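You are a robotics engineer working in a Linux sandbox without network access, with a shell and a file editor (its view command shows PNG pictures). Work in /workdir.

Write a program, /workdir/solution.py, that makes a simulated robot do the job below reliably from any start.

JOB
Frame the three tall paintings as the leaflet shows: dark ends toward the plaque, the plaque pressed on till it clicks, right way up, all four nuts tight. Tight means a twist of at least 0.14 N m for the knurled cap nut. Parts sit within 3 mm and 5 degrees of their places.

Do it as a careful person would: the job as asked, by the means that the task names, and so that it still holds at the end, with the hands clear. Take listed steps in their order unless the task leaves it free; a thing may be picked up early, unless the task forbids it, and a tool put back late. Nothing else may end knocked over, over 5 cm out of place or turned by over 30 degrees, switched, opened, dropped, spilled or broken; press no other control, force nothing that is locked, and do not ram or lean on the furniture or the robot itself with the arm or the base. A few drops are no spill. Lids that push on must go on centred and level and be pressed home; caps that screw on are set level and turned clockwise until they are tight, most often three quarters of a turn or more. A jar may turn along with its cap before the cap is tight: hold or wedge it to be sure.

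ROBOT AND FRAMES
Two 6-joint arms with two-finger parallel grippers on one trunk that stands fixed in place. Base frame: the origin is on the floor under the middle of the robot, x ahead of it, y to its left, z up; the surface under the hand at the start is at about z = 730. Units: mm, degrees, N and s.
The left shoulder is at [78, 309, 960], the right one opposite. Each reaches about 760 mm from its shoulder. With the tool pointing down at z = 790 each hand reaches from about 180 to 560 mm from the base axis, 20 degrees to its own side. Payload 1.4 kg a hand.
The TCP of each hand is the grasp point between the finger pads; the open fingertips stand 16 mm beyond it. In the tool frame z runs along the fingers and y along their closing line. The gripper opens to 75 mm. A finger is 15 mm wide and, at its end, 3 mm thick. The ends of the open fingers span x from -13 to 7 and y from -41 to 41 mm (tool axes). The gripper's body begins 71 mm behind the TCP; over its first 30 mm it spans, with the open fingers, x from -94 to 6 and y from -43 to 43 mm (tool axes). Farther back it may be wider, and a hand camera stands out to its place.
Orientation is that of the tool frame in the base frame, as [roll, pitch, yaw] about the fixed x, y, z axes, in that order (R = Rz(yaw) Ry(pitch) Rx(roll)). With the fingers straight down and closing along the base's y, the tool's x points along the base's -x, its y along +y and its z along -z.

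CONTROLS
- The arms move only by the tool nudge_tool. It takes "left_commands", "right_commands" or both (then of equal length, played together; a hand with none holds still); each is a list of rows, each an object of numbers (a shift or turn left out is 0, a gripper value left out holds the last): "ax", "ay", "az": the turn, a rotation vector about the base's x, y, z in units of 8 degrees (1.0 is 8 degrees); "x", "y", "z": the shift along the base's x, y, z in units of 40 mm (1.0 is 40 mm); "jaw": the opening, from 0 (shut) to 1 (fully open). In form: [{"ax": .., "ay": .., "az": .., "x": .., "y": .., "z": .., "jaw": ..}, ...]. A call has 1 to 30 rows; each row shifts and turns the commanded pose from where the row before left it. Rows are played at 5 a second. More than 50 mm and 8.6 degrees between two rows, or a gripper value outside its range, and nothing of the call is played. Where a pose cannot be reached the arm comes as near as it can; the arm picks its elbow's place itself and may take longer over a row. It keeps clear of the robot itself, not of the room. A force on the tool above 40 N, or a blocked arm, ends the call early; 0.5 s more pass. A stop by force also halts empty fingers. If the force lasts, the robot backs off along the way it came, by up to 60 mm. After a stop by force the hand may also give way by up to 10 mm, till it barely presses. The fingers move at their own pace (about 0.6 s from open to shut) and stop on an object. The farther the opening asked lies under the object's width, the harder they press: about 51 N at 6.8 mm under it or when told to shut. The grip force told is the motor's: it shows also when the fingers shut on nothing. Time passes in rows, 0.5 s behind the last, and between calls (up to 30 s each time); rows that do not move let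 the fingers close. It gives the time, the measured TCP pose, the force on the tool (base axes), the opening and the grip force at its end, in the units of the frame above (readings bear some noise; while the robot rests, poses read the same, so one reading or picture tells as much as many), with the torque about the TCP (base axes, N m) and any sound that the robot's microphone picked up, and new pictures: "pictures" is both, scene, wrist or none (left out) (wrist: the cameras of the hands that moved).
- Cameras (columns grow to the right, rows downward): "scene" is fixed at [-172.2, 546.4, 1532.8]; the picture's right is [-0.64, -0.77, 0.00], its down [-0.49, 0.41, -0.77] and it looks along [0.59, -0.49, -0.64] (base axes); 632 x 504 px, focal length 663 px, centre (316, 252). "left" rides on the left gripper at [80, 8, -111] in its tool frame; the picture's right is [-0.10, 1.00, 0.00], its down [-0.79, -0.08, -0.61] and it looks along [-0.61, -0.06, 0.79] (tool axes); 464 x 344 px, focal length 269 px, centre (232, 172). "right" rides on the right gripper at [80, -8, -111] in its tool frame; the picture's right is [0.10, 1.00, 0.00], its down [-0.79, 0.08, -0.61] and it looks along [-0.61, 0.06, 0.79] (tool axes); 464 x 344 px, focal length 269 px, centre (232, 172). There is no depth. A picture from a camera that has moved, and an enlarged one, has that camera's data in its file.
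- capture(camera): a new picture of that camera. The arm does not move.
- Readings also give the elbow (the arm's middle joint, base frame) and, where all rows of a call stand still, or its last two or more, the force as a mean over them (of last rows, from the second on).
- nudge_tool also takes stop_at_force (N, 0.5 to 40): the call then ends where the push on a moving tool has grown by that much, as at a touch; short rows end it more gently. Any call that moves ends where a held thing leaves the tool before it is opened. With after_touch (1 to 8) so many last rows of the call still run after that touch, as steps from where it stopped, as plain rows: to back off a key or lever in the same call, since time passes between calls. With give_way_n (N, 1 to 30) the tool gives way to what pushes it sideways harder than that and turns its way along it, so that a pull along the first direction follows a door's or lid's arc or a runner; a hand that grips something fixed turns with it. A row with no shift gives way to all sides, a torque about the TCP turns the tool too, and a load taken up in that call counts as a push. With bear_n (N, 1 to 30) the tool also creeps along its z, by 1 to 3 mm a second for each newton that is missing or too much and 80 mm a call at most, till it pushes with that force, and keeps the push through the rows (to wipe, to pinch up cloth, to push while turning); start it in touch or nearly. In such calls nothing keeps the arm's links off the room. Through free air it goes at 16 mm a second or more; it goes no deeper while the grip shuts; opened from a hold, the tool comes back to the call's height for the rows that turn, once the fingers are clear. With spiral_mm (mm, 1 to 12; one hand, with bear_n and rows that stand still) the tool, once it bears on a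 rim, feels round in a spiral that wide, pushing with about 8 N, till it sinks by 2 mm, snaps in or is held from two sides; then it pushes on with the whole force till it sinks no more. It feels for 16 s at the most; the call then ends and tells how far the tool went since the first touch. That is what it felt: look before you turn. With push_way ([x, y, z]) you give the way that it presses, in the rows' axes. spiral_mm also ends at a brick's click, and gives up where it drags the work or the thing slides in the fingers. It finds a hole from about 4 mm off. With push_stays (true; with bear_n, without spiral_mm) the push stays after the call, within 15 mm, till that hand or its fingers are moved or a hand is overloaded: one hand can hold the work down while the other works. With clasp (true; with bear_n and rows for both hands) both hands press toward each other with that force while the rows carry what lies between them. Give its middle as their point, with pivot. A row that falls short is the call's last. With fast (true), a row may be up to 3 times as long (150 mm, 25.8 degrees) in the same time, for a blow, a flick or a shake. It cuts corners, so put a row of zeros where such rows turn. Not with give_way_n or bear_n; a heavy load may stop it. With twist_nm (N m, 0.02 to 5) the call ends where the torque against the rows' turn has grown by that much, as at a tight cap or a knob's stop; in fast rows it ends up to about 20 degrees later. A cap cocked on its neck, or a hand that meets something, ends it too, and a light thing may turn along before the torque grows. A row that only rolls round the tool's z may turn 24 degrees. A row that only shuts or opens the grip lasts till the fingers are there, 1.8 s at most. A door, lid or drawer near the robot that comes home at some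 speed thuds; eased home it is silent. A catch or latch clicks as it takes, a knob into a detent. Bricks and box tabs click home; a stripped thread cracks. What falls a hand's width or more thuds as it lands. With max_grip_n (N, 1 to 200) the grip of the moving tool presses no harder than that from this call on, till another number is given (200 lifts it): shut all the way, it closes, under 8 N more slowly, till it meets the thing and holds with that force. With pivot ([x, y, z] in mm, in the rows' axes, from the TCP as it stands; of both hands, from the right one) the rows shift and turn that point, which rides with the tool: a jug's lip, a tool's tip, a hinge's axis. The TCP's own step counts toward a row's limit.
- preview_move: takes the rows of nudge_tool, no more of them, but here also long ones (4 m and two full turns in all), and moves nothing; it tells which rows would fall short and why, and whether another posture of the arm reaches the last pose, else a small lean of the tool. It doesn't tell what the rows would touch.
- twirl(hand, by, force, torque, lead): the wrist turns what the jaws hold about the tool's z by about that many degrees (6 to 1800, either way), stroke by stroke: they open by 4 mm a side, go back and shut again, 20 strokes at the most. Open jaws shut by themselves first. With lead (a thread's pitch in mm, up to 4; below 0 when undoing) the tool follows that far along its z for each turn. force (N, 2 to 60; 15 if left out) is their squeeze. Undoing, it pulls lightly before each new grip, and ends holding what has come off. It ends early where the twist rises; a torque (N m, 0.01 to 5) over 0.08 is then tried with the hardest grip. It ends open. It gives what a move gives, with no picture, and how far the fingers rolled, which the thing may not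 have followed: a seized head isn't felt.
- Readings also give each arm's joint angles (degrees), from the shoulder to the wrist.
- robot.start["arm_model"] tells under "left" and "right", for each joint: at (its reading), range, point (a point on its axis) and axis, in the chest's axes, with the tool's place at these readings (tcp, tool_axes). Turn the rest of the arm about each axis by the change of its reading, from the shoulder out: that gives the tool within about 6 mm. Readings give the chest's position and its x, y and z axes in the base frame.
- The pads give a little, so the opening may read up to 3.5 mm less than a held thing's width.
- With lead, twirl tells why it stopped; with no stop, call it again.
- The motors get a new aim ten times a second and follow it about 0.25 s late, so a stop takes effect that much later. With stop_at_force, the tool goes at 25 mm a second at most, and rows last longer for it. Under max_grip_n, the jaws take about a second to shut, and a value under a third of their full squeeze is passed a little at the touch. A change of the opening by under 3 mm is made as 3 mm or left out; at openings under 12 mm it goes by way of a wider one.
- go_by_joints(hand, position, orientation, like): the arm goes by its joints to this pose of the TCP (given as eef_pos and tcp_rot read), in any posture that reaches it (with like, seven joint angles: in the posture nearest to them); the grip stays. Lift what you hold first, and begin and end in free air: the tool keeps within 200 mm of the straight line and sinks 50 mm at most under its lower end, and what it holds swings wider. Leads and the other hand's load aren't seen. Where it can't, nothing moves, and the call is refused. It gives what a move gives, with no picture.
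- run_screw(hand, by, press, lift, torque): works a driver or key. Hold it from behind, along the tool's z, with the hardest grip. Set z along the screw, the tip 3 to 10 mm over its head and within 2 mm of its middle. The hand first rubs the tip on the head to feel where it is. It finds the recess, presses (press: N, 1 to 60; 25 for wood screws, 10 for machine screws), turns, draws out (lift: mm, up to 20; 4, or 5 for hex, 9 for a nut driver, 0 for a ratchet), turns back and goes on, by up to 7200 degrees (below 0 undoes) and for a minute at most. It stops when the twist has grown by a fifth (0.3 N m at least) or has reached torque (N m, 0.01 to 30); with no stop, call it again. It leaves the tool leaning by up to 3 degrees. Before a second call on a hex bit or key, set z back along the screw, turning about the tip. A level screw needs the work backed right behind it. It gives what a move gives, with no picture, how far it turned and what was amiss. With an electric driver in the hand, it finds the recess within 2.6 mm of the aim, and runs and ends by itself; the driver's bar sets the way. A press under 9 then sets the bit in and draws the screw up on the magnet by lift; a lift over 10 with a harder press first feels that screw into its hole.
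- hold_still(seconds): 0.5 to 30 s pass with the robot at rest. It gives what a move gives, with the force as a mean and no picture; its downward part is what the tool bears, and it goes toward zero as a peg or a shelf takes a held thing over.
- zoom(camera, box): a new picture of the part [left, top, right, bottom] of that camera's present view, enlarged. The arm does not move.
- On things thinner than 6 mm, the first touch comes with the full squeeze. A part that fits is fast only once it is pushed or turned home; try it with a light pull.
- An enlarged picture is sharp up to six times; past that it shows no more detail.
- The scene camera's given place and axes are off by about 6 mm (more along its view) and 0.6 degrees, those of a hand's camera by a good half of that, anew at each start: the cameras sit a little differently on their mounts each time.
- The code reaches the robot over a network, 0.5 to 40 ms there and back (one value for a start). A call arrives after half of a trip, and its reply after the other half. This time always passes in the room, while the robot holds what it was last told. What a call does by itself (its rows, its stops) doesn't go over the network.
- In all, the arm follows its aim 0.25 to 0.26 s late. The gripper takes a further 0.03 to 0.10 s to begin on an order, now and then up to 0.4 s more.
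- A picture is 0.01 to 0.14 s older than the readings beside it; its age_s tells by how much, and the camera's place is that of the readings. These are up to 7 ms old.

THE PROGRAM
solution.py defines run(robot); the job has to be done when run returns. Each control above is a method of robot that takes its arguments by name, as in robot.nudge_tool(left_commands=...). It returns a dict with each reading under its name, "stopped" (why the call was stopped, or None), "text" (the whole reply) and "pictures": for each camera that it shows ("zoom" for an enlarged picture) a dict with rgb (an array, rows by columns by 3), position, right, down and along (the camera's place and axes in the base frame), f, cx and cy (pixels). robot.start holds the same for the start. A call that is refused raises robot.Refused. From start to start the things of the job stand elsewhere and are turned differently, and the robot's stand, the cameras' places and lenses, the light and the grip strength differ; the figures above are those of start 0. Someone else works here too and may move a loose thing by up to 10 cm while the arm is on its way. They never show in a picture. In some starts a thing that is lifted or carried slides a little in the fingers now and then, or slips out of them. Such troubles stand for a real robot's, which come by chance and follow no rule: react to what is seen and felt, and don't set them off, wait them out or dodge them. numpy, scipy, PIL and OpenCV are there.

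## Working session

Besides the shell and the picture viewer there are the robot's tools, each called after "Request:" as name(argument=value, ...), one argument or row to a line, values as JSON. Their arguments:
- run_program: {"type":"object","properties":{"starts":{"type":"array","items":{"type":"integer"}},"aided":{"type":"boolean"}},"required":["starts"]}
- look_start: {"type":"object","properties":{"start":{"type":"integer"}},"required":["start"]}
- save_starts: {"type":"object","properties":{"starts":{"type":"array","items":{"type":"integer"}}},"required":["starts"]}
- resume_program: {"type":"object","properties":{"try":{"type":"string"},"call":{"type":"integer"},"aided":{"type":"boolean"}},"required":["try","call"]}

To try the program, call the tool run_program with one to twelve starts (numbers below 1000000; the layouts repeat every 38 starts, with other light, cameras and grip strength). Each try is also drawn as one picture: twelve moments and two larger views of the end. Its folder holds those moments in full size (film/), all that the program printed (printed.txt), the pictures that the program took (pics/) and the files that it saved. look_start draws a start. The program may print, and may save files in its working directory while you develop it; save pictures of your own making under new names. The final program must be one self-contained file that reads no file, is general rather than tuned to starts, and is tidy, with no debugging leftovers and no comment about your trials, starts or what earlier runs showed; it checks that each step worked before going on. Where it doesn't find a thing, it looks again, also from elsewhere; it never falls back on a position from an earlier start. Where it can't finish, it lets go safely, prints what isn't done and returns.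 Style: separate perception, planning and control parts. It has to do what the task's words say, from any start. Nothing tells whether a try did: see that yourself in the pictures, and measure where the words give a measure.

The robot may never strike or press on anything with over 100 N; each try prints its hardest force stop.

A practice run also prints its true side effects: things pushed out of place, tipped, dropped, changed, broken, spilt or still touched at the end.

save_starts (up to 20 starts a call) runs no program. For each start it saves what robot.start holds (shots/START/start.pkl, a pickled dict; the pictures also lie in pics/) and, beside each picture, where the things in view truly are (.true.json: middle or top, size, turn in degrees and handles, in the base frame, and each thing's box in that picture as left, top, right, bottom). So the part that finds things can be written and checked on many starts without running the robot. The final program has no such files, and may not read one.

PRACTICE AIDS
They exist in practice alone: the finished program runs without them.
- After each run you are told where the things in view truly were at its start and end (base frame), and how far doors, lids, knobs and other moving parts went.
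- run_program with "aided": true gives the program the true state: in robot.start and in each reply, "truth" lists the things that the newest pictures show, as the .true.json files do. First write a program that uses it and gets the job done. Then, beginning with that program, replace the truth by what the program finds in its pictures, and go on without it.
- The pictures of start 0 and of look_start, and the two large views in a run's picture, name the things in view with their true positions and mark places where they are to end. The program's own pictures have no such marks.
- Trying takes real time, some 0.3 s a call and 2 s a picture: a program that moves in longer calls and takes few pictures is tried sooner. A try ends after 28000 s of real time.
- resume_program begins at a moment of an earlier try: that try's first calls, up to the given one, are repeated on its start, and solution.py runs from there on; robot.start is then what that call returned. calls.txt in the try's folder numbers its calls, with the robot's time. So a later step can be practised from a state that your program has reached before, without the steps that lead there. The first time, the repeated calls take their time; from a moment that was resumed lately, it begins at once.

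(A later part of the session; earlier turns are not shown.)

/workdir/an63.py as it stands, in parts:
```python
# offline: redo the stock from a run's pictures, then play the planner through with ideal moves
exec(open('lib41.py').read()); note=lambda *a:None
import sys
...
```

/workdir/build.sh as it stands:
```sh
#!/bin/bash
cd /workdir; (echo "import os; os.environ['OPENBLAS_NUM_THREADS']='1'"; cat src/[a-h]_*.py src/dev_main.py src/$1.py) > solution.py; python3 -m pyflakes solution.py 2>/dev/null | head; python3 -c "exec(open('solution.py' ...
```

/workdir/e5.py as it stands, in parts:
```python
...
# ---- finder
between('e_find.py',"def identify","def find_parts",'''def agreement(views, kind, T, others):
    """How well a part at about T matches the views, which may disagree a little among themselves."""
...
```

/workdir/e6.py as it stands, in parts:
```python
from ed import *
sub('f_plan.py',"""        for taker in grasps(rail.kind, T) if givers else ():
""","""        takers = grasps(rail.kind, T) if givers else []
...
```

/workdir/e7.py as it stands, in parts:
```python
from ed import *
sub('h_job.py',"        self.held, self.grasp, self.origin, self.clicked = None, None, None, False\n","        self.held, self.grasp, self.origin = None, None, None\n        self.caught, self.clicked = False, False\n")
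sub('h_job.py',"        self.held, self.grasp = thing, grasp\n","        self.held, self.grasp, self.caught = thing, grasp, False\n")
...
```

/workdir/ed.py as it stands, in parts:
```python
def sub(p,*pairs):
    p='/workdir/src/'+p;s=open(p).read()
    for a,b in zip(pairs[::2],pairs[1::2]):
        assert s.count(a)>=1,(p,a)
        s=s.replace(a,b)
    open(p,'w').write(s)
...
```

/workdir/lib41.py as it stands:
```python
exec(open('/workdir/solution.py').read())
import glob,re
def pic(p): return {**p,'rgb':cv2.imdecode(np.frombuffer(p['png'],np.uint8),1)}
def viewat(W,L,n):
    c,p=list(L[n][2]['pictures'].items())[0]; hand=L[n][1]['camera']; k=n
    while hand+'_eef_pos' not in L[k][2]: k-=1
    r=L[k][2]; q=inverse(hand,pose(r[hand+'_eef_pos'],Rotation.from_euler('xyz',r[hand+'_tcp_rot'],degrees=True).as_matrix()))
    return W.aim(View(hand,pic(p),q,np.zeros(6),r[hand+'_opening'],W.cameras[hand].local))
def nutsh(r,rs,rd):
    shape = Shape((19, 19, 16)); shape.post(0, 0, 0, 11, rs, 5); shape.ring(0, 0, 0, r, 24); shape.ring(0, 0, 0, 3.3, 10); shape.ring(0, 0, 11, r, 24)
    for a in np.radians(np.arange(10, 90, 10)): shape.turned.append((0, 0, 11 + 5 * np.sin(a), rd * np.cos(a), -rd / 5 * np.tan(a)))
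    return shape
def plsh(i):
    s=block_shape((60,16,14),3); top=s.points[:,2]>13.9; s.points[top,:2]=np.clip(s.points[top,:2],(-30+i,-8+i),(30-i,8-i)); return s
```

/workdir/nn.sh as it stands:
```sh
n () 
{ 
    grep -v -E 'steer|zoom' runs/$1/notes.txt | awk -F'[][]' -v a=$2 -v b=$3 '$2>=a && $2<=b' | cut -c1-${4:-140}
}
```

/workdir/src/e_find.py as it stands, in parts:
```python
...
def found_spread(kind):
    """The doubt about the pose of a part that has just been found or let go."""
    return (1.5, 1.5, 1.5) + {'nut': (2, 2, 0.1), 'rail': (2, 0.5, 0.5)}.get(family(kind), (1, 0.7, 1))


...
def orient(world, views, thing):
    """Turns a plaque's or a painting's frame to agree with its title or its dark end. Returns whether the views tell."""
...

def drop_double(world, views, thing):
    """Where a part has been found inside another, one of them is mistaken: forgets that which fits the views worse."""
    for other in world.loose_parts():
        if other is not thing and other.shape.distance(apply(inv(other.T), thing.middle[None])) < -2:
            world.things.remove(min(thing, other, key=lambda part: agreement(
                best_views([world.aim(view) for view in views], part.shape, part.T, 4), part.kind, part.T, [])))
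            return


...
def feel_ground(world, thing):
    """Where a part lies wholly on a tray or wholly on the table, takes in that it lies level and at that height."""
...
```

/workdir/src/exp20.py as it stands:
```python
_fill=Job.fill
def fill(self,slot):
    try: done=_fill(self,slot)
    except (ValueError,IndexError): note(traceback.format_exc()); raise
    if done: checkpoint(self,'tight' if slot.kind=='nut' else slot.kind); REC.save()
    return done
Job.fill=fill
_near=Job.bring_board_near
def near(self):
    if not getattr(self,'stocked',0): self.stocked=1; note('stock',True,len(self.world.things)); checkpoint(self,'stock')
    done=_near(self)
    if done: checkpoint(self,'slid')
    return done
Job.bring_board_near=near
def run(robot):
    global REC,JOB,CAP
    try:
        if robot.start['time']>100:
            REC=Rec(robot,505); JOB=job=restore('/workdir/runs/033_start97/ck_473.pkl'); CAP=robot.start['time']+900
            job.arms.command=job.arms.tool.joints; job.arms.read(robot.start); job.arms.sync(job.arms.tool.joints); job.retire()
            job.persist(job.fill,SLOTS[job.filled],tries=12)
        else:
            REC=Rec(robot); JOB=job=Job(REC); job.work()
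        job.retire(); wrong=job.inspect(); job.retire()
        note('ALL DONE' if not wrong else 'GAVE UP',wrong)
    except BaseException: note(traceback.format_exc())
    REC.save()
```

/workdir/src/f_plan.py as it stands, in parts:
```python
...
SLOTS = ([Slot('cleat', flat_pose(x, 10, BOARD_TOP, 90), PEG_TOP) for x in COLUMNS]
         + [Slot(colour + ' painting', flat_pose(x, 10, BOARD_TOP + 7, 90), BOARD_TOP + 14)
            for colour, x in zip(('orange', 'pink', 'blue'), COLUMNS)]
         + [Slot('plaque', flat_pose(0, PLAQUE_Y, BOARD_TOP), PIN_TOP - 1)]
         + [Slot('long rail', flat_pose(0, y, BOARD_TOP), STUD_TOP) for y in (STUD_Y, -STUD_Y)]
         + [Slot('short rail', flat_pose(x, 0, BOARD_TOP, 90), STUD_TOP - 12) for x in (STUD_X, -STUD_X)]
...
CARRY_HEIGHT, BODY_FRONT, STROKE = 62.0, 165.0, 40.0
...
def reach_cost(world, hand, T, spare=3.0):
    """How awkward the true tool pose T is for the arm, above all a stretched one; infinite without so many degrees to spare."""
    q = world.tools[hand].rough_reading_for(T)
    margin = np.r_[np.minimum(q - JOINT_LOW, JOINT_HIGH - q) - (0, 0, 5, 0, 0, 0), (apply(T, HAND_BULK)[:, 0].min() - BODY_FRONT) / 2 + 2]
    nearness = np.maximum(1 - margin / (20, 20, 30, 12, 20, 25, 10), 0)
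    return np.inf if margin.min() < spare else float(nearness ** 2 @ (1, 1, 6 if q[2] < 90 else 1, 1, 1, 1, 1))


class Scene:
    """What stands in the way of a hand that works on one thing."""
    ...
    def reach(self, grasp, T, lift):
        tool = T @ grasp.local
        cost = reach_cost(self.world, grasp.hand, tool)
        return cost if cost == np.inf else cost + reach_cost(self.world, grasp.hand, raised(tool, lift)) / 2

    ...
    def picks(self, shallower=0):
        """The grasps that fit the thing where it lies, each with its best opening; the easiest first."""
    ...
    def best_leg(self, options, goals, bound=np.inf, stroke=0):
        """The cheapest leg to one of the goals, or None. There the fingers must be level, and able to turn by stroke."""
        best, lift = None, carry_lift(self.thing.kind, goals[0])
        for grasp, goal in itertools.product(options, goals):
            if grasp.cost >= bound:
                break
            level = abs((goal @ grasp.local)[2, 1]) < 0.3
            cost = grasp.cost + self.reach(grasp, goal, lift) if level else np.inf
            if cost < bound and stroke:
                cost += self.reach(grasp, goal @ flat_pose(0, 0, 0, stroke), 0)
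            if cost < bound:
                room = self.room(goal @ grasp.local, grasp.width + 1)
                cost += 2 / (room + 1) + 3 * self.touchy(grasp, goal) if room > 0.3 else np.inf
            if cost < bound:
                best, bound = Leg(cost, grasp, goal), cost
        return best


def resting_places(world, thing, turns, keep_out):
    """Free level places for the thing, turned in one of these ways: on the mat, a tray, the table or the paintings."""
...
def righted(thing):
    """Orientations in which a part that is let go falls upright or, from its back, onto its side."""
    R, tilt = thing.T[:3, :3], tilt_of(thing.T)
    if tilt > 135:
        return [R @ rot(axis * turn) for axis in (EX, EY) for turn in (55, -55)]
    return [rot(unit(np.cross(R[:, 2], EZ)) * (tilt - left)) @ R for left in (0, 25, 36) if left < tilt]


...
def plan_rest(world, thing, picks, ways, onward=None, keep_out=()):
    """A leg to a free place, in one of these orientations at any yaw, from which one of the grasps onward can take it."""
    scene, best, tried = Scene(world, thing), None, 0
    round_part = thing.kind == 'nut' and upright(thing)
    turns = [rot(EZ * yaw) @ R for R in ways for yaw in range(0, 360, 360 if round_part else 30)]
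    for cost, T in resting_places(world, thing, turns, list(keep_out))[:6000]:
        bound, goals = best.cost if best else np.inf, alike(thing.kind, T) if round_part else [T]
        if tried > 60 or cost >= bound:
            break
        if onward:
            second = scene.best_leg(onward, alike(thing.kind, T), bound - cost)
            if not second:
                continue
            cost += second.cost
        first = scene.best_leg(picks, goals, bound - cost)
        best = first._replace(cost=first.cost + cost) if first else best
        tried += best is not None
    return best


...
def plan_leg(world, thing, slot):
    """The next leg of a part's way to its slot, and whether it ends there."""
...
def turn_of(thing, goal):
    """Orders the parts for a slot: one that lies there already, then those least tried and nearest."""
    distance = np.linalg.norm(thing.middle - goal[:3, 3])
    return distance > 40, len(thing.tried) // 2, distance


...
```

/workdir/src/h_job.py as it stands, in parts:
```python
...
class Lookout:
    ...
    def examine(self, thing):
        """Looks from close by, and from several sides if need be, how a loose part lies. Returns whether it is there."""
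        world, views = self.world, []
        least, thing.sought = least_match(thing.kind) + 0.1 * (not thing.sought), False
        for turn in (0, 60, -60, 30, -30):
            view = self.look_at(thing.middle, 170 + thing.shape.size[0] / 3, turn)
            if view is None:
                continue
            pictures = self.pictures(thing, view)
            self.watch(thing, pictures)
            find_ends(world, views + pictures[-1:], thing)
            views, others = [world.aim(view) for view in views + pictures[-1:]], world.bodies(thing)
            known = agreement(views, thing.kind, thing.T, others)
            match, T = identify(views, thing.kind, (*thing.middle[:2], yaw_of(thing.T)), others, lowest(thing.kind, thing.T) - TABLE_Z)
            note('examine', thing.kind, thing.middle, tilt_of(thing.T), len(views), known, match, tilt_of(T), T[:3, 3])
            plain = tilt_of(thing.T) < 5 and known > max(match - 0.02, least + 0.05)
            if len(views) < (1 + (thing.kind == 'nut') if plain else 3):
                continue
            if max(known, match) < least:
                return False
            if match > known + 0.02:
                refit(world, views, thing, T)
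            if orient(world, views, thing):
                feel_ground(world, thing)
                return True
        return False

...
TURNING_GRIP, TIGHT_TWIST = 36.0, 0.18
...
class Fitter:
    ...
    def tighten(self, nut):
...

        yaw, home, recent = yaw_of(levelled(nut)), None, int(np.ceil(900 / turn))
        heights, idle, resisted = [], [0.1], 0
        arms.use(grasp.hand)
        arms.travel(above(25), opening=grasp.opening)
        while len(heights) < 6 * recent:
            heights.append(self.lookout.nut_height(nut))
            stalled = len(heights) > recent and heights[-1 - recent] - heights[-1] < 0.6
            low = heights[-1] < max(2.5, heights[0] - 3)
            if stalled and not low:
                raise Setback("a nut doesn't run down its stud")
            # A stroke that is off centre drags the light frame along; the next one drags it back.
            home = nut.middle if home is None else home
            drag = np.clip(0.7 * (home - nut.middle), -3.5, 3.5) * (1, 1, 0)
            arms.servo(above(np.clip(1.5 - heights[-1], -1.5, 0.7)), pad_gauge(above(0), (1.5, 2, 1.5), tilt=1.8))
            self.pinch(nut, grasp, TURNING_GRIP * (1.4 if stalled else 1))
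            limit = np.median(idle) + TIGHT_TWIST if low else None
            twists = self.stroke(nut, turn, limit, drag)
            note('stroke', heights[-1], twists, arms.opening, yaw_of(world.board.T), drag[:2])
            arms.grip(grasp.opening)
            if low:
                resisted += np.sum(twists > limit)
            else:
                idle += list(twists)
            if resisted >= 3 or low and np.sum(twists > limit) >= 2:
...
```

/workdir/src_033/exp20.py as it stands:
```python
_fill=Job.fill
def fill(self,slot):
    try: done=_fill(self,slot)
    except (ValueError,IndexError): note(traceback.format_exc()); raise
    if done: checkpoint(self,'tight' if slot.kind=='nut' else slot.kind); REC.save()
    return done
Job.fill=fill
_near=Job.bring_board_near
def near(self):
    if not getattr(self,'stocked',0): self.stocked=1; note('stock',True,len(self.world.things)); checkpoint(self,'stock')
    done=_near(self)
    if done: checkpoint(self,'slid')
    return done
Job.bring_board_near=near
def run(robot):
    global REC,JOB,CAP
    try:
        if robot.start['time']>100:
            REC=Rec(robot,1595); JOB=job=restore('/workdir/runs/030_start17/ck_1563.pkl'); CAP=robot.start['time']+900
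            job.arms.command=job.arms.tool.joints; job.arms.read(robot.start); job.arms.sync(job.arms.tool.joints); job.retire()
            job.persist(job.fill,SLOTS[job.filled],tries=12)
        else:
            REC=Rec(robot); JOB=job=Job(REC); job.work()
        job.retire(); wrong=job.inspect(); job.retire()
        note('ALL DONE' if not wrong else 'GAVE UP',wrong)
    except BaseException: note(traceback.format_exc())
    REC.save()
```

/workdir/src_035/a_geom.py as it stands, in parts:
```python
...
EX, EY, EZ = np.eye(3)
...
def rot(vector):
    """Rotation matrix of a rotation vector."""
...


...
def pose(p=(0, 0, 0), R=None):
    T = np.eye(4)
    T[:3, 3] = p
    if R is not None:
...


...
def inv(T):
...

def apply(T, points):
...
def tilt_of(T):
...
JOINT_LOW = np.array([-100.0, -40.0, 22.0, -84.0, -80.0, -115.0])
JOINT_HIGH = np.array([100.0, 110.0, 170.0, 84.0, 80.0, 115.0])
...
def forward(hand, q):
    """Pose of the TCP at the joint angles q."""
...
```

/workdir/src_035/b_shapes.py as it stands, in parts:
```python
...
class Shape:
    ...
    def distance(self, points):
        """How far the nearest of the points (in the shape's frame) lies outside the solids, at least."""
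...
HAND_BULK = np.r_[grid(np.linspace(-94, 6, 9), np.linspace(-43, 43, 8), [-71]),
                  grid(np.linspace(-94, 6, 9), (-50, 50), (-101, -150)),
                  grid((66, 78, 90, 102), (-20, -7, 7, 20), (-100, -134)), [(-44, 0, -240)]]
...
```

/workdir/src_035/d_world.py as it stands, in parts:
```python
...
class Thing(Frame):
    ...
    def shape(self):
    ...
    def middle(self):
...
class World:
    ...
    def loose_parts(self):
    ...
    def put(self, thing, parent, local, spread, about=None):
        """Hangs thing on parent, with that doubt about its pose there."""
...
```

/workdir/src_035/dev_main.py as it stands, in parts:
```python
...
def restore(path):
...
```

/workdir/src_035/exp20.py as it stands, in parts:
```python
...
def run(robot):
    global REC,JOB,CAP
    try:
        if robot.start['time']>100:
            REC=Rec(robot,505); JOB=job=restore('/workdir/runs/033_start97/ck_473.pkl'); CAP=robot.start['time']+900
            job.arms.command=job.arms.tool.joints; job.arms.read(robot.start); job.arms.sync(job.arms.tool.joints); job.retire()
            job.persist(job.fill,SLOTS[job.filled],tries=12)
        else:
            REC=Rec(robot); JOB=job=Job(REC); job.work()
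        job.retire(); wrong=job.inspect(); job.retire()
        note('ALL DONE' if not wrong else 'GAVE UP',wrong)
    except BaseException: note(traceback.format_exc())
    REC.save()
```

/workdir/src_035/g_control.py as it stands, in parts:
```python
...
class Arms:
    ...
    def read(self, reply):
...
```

```bash
cd /workdir && python3 - <<'E'
from ed import *
sub('h_job.py','''            low = heights[-1] < max(2.5, heights[0] - 3)
''','''            low = heights[-1] < max(2.5, heights[0] - 3) + 1.3 * stalled
''','''np.median(idle) + TIGHT_TWIST''','''min(np.median(idle), 0.12) + TIGHT_TWIST''',
'''            if orient(world, views, thing):
                feel_ground(world, thing)
                return True
''','''            if orient(world, views, thing):
                feel_ground(world, thing)
                return not any(other.fitted and buried(thing, other) for other in world.things)
''')
sub('e_find.py','''def drop_double(world, views, thing):
    """Where a part has been found inside another, one of them is mistaken: forgets that which fits the views worse."""
    for other in world.loose_parts():
        if other is not thing and other.shape.distance(apply(inv(other.T), thing.middle[None])) < -2:
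''','''def buried(thing, other):
    """Whether a part seems to lie inside another, so that one of them must be mistaken."""
    return other is not thing and other.shape.distance(apply(inv(other.T), thing.middle + np.outer((0, 3), EZ))) < -2


def drop_double(world, views, thing):
    """Of two parts that seem to lie inside each other, forgets that which fits the views worse."""
    for other in world.loose_parts():
        if buried(thing, other):
''')
sub('f_plan.py','''for axis in (EX, EY) for turn in (55, -55)]''','''for axis in (EX, EY) for turn in (76, -76, 66, -66)]''',
'''    margin = np.r_[np.minimum(q - JOINT_LOW, JOINT_HIGH - q) - (0, 0, 5, 0, 0, 0), (apply(T, HAND_BULK)[:, 0].min() - BODY_FRONT) / 2 + 2]
    nearness = np.maximum(1 - margin / (20, 20, 30, 12, 20, 25, 10), 0)
''','''    margin = np.minimum(q - JOINT_LOW, JOINT_HIGH - q) - (0, 0, 5, 0, 0, 0)
    if margin.min() < spare:
        return np.inf
    margin = np.r_[margin, (apply(forward(hand, q), HAND_BULK)[:, 0].min() - BODY_FRONT) / 2 + 2]
    nearness = np.maximum(1 - margin / (20, 20, 30, 12, 20, 25, 10), 0)
''','''    """Orders the parts for a slot: one that lies there already, then those least tried and nearest."""''','''    """Orders the parts for a slot: one that lies there already, then those least tried, laid ready and nearest."""''',
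'''len(thing.tried) // 2, distance''','''len(thing.tried) // 2, not thing.relayed, distance''')
E
./build.sh exp20; cat an63.py; cat > an90.py <<'E'
exec(open('lib41.py').read()); note=lambda *a:None
job=restore('runs/035_start101/ck_1911.pkl');W=job.world
nut=[t for t in W.loose_parts() if t.kind=='nut'][0]
for xy,z in (((529,151),730),((500,250),738),((330,-300),738),((560,-250),738),((300,200),730),((400,20),763)):
    W.put(nut,None,pose((*xy,z+16),rot(EY*179)),found_spread('nut'));t=time.time()
    leg,final=plan_leg(W,nut,SLOTS[-1])
    print(xy,leg and (leg.grasp.hand,round(leg.cost,1),round(np.degrees(np.arcsin(leg.grasp.local[2,0]))),leg.goal[:3,3],round(tilt_of(leg.goal)),round(tilt_of(leg.goal@leg.grasp.local))),round(time.time()-t,1))
E
python3 an90.py
```

```text
# offline: redo the stock from a run's pictures, then play the planner through with ideal moves
exec(open('lib41.py').read()); note=lambda *a:None
import sys
from truth import truth
KIND={'frame back board':'board','mounting cleat':'cleat','tall orange painting':'orange painting','tall pink painting':'pink painting','tall blue painting':'blue painting','title plaque':'plaque','long frame rail':'long rail','short frame rail':'short rail','knurled cap nut':'nut'}
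def lean_of(g):return -round(np.degrees(np.arcsin(g.local[2,0])))
def stock(run):
    L=pickle.load(open(f'runs/{run}/log.pkl','rb'));ck=min(int(re.findall(r'ck_(\d+)',p)[0]) for p in glob.glob(f'runs/{run}/ck_*.pkl'))
    W=World();V=[]
    for n in range(1,min(ck,98)):
        if L[n][0]=='capture':
            v=viewat(W,L,n);k=n
            while L[k][0]!='go_by_joints':k-=1
            a=L[k][1];v.lag=inverse(v.hand,pose(a['position'],Rotation.from_euler('xyz',a['orientation'],degrees=True).as_matrix()))-v.joints;V.append(v)
    class A: pass
    lo=Lookout(W,None);lo.survey=lambda shift=0:[] if shift else V
    assert lo.take_stock()
    s=int(run.split('start')[1]);TT=[(KIND[t['name']],np.array(t['centre']),t['tilt']) for t in truth(s%38) if t['name'] in KIND]
    for k,c,tilt in TT:
        m=[t for t in W.things if t.kind==k and np.linalg.norm(t.middle-c)<28]
        if not m: print('MISSING',k,c,tilt,end='; ')
        elif abs(tilt_of(m[0].T)-tilt)>12: print('TILT',k,round(tilt_of(m[0].T)),tilt,end='; ')
    return W
def land(t,leg,W):
    if leg.taker:
        t.local=leg.goal;l=plan_rest(W,t,[leg.taker],as_it_lies(t))
        if not l: print('NOASIDE',end=' ');t.local=flat_pose(400,250,738,0)
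        else: t.local=l.goal
    else: t.local=leg.goal if tilt_of(leg.goal)<1 or tilt_of(leg.goal)>45 else flat_pose(*leg.goal[:2,3],lowest(t.kind,leg.goal),yaw_of(leg.goal))
def play(W):
    G=working_pose(W);way=board_hull(W.board.T,G)
    for t in W.loose_parts():
        if Scene.gap([(shape, inv(T)) for shape, T in way], apply(t.T, t.shape.points) * (1, 1, 0) + EZ * (TABLE_Z + 5)) < 5:
            leg=plan_rest(W,t,Scene(W,t).picks(),as_it_lies(t),keep_out=way);print('CLEAR',t.kind,leg and (leg.goal[:2,3].round(),round(leg.cost,1)),end=' ')
            if leg: t.local=leg.goal
    leg=plan_slide(W,G);print('B',W.board.T[:2,3].round(),'->',G[:2,3].round(),round(yaw_of(G)),leg and (leg.grasp.hand[0],lean_of(leg.grasp)),end=' | ')
    W.board.local=G
    for slot in SLOTS:
        c=[t for t in W.loose_parts() if t.kind==slot.kind]
        if not c:print('none',end=' ');continue
        g=W.board.T@slot.local;t=min(c,key=lambda t:turn_of(t,g));print(slot.kind[:2],end=':')
        for k in range(5):
            leg,final=plan_leg(W,t,slot)
            if leg is None:print('FAIL',t.middle.round(),end=' ');break
            print(f'{leg.grasp.hand[0]}{lean_of(leg.grasp)}'+(f'({leg.cost:.0f})' if leg.cost>(3 if final else 5) else ''),end=' ' if final else 'H' if leg.taker else '>')
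            if final:break
            t.relayed=upright(t);land(t,leg,W)
        t.parent,t.local=W.board,slot.local
        if slot.kind=='nut':
            p=plan_stroke(W,t);print('S'+(f'{p[0].hand[0]}{lean_of(p[0])}/{p[1]}' if p else 'FAIL'),end=' ')
for run in sys.argv[1:]:
    t0=time.time();print(run,end=' ');f=f'/tmp/W_{run}.pkl'
    if os.environ.get('OLD') and os.path.exists(f): W=pickle.load(open(f,'rb'))
    else: W=stock(run);pickle.dump(W,open(f,'wb'))
    play(W);print('t',round(time.time()-t0),flush=True)
(529, 151) ('left', np.float64(11.1), -30, array([550.15, 158.74, 741.76]), 104, 134) 4.3
(500, 250) ('left', np.float64(11.1), -30, array([499.29, 251.91, 749.76]), 104, 134) 3.7
(330, -300) ('right', np.float64(7.8), 32, array([ 358.15, -302.74,  749.76]), 104, 136) 3.6
(560, -250) ('right', np.float64(11.4), -30, array([ 562.24, -248.03,  749.76]), 104, 134) 3.4
(300, 200) ('left', np.float64(11.2), -30, array([374.1 , 206.75, 749.61]), 103, 132) 4.0
(400, 20) None 161.5
```

```bash
cd /workdir && cat > an90.py <<'E'
exec(open('lib41.py').read()); note=lambda *a:None
job=restore('runs/035_start101/ck_1911.pkl');W=job.world
nut=[t for t in W.loose_parts() if t.kind=='nut'][0]
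W.put(nut,None,pose((400,20,763+16),rot(EY*179)),found_spread('nut'))
P=Scene(W,nut).picks();print(len(P),Counter((g.hand,round(np.degrees(np.arcsin(g.local[2,0])))) for g in P))
print([ (t.kind,t.middle.round()) for t in W.things])
E
python3 an90.py
```

```text
144 Counter({('right', 0): 12, ('left', 8): 12, ('left', 0): 12, ('right', 8): 11, ('right', 16): 11, ('left', 16): 11, ('right', 24): 11, ('left', 24): 10, ('right', 32): 10, ('left', 32): 10, ('left', -10): 8, ('right', -10): 7, ('left', -20): 6, ('right', -20): 5, ('right', -30): 4, ('left', -30): 4})
[('board', array([395.,  20., 735.])), ('pink painting', array([406.,  19., 754.])), ('orange painting', array([406.,  83., 754.])), ('short rail', array([391., -90., 752.])), ('long rail', array([485.,  17., 752.])), ('long rail', array([304.,  24., 752.])), ('short rail', array([399., 130., 752.])), ('plaque', array([329.,  22., 748.])), ('nut', array([400.,  20., 771.])), ('nut', array([309., 133., 773.])), ('nut', array([481., -94., 773.])), ('nut', array([489., 127., 774.])), ('blue painting', array([403., -45., 754.]))]
```

```bash
cd /workdir && python3 - <<'E'
from ed import *
sub('f_plan.py','''            level = abs((goal @ grasp.local)[2, 1]) < 0.3
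            cost = grasp.cost + self.reach(grasp, goal, lift) if level else np.inf
''','''            _, roll, pitch = goal[2, :3] @ grasp.local[:3, :3]
            cost = grasp.cost + self.reach(grasp, goal, lift) if abs(roll) < 0.3 and pitch < -0.6 else np.inf
''','''    for cost, T in resting_places(world, thing, turns, list(keep_out))[:6000]:
''','''    places = resting_places(world, thing, turns, list(keep_out))
    for cost, T in places[:2500] + places[2500::len(places) // 3500 + 1]:
''')
E
./build.sh exp20; cat > an90.py <<'E'
exec(open('lib41.py').read()); note=lambda *a:None
job=restore('runs/035_start101/ck_1911.pkl');W=job.world
nut=[t for t in W.loose_parts() if t.kind=='nut'][0]
for xy,z in (((529,151),730),((500,250),738),((560,-250),738),((400,20),763),((330,80),740),((440,-40),763)):
    W.put(nut,None,pose((*xy,z+16),rot(EY*179)),found_spread('nut'));t=time.time()
    leg,final=plan_leg(W,nut,SLOTS[-1])
    print(xy,leg and (leg.grasp.hand,round(leg.cost,1),round(np.degrees(np.arcsin(leg.grasp.local[2,0]))),leg.goal[:3,3],round(tilt_of(leg.goal)),round(tilt_of(leg.goal@leg.grasp.local))),round(time.time()-t,1))
E
python3 an90.py; sed -i "s#REC=Rec(robot,505); JOB=job=restore('/workdir/runs/033_start97/ck_473.pkl')#REC=Rec(robot,1911); JOB=job=restore('/workdir/runs/035_start101/ck_1911.pkl')#; s#CAP=robot.start\['time'\]+900#CAP=robot.start['time']+1300#" src/exp20.py; ./build.sh exp20
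```

```text
(529, 151) ('left', np.float64(11.1), -30, array([550.15, 158.74, 741.76]), 104, 134) 3.7
(500, 250) ('left', np.float64(11.1), -30, array([499.29, 251.91, 749.76]), 104, 134) 3.4
(560, -250) ('right', np.float64(11.4), -30, array([ 562.24, -248.03,  749.76]), 104, 134) 3.1
(400, 20) ('right', np.float64(9.4), 32, array([554.06,  48.69, 743.02]), 114, 143) 6.7
(330, 80) None 6.6
(440, -40) ('right', np.float64(12.9), -30, array([550.39, -30.36, 743.02]), 114, 142) 6.0
```

Request:
resume_program(
  try="035_start101",
  call=1911,
)

```text
start 101: the program ran to its end; ended at 3539 s after 627 calls; force stops 0; side effects: none; picture: runs/036_start101/film.png
truly, at the start (base frame, mm): frame back board middle [463.0, 24.0, 752.0], turned -95.0 degrees; mounting cleat middle [402.0, -168.0, 745.0], turned -90.0 degrees; tall orange painting middle [550.0, -260.0, 746.0], turned -90.0 degrees; mounting cleat middle [402.0, -234.0, 745.0], turned -90.0 degrees; tall pink painting middle [539.0, -374.0, 746.0], turned -133.0 degrees; mounting cleat middle [402.0, -300.0, 745.0], turned -90.0 degrees; tall blue painting middle [550.0, -178.0, 746.0], turned -90.0 degrees; long frame rail middle [413.0, 450.0, 748.0], turned -14.0 degrees; short frame rail middle [396.0, 308.0, 750.0], turned -180.0 degrees; long frame rail middle [480.0, 363.0, 750.0], turned 0.0 degrees; short frame rail middle [480.0, 267.0, 750.0], turned 0.0 degrees; title plaque middle [402.0, -358.0, 745.0], turned 0.0 degrees; knurled cap nut middle [333.0, 211.0, 738.0], turned -169.0 degrees; knurled cap nut middle [439.0, 231.0, 746.0], turned -118.0 degrees; knurled cap nut middle [479.0, 201.0, 746.0], turned 73.0 degrees; knurled cap nut middle [567.0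, 198.0, 746.0], turned 155.0 degrees
truly, at the end (base frame, mm): frame back board middle [389.0, 22.0, 752.0], turned -91.0 degrees; tall orange painting middle [399.0, 85.0, 755.0], turned -91.0 degrees; tall pink painting middle [400.0, 22.0, 755.0], turned -91.0 degrees; tall blue painting middle [398.0, -43.0, 755.0], turned -91.0 degrees; long frame rail middle [299.0, 24.0, 753.0], turned -91.0 degrees; short frame rail middle [390.0, 132.0, 753.0], turned 179.0 degrees; long frame rail middle [479.0, 21.0, 753.0], turned -91.0 degrees; short frame rail middle [388.0, -87.0, 753.0], turned -1.0 degrees; title plaque middle [323.0, 23.0, 748.0], turned -91.0 degrees; knurled cap nut middle [301.0, 133.0, 773.0], turned -149.0 degrees; knurled cap nut middle [481.0, 131.0, 773.0], turned -71.0 degrees; knurled cap nut middle [298.0, -87.0, 773.0], turned 161.0 degrees; frame rail board middle [480.0, 305.0, 734.0], turned -90.0 degrees; canvas board middle [480.0, -260.0, 734.0], turned -90.0 degrees
```

```bash
cd /workdir && source nn.sh; n 036_start101 1911 3000 130 | grep -v -E 'follow|align|stroke ' | head -70; tail -3 runs/036_start101/notes.txt | cut -c1-200
```

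```text
[1921] examine nut [485.36 128.19 739.42] 90.04 1 0.39 0.43 93.92 [492.75 127.91 739.9 ]
[1926] examine nut [485.18 128.23 739.4 ] 90.04 2 0.39 0.44 93.81 [492.61 127.99 739.88]
[1931] examine nut [485.05 128.31 739.39] 90.04 3 0.34 0.45 24.11 [483.62 127.21 736.69]
[1951] found nut [529.08 151.26 737.42] 175.95 False
[1956] examine nut [529.1  151.22 737.43] 176.6 1 0.94 0.88 178.31 [529.06 150.79 746.58]
[1961] examine nut [528.74 151.33 737.83] 177.08 2 0.9 0.85 177.52 [529.08 150.84 746.38]
[1966] examine nut [528.76 151.41 737.72] 177.38 3 0.91 0.85 178.7 [529.53 150.85 745.68]
[1966]    ground nut [ 0.28 -1.52 -2.14]
[1966] ===== nut left False 10.93 33.0 -30 [550.11 158.72 741.73] 103.82
[1988] lifted 0.51  [ 0.58  0.12  0.41 -0.07]
[1997] set down [-2.59  0.5   1.17  0.38  0.6  -0.06]
[2009] examine nut [548.04 154.33 739.68] 109.03 1 0.33 0.88 88.26 [544.36 161.72 738.52]
[2014] examine nut [548.01 154.39 739.67] 109.04 2 0.26 0.68 90.4 [543.43 161.67 739.16]
[2019] examine nut [547.74 154.73 739.42] 108.2 3 0.29 0.77 89.28 [544.27 161.59 738.57]
[2019]    ground nut [ 0.79  0.76 -0.16]
[2019] ===== nut left False 6.68 33.0 -74 [538.01 208.   747.4 ] 90.0
[2044] lifted 0.79  [ 1.26  2.52  0.65 -0.05]
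[2054] set down [ 0.26  1.02  1.48 -0.22 -0.7   0.01]
[2066] examine nut [538.29 215.73 747.48] 90.12 1 0.37 0.35 92.82 [537.49 207.57 747.94]
[2071] examine nut [538.34 215.66 747.48] 89.57 2 0.4 0.38 89.86 [538.35 207.69 747.03]
[2076] examine nut [538.34 215.67 747.42] 89.77 3 0.42 0.4 90.04 [538.5 207.7 746.9]
[2189] found nut [538.47 214.   747.54] 5.74 True
[2199] examine nut [538.77 214.24 747.57] 6.92 1 0.32 0.46 89.73 [537.49 208.24 748.39]
[2204] examine nut [538.62 214.13 747.54] 6.68 2 0.28 0.42 89.26 [538.88 207.83 746.59]
[2209] examine nut [538.38 213.93 747.96] 7.39 3 0.35 0.48 89.27 [538.64 207.81 746.76]
[2209]    ground nut [ 0.43 -0.81  0.01]
[2209] ===== nut left False 3.34 33.0 66 [538.04 235.38 741.88] 25.0
[2232] lifted 0.7  [-1.17  0.36 -0.86 -0.03]
[2241] set down [-1.38 -0.37  1.17  0.66  0.43  0.08]
[2253] examine nut [537.13 236.   746.06] 1.68 1 0.44 0.45 1.25 [536.98 235.66 738.22]
[2258] examine nut [537.2  236.02 746.17] 1.62 2 0.49 0.49 1.76 [536.85 235.76 738.55]
[2258]    ground nut [-0.17  1.54 -0.5 ]
[2258] ===== nut left True 0.78 33.0 -8 [300.01 -85.81 764.95] 0.07
[2281] lifted 0.56  [ 0.15  0.95  0.11 -0.  ]
[2287] over 0.65 [-2.01  2.35 24.18 -0.05  0.05  0.07] [ 0.12  0.96 -0.05 -0.  ]
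[2302] landed 0.63 [ 0.37  5.45  8.95  0.5   0.26 -3.21] [ 0.3   0.83  0.16 -0.  ]
[2302] gauged 0.25 [ 0.19  5.5   9.2   0.5   0.27 -3.21]
[2311] landed 0.6 [-0.46 -0.49  6.24 -0.66  0.26  3.35] [0.41 0.65 0.31 0.  ]
[2317] strokes left 190 0
[2520] CHECKPOINT tight t 3505.2 cpu 56.15
[2535] final [np.float64(0.8257362449101255), np.float64(0.6798037040155241), np.float64(0.6989852955158965), np.float64(0.6792592
[2538] ALL DONE []
[2520] CHECKPOINT tight t 3505.2 cpu 56.15
[2535] final [np.float64(0.8257362449101255), np.float64(0.6798037040155241), np.float64(0.6989852955158965), np.float64(0.6792592430910727), np.float64(0.6812151964304577), np.float64(0.6438700655992
[2538] ALL DONE []
```

```bash
cd /workdir && rm -rf src_037 && cp -r src src_037 && ./build.sh exp20
```

```text
(no output)
```

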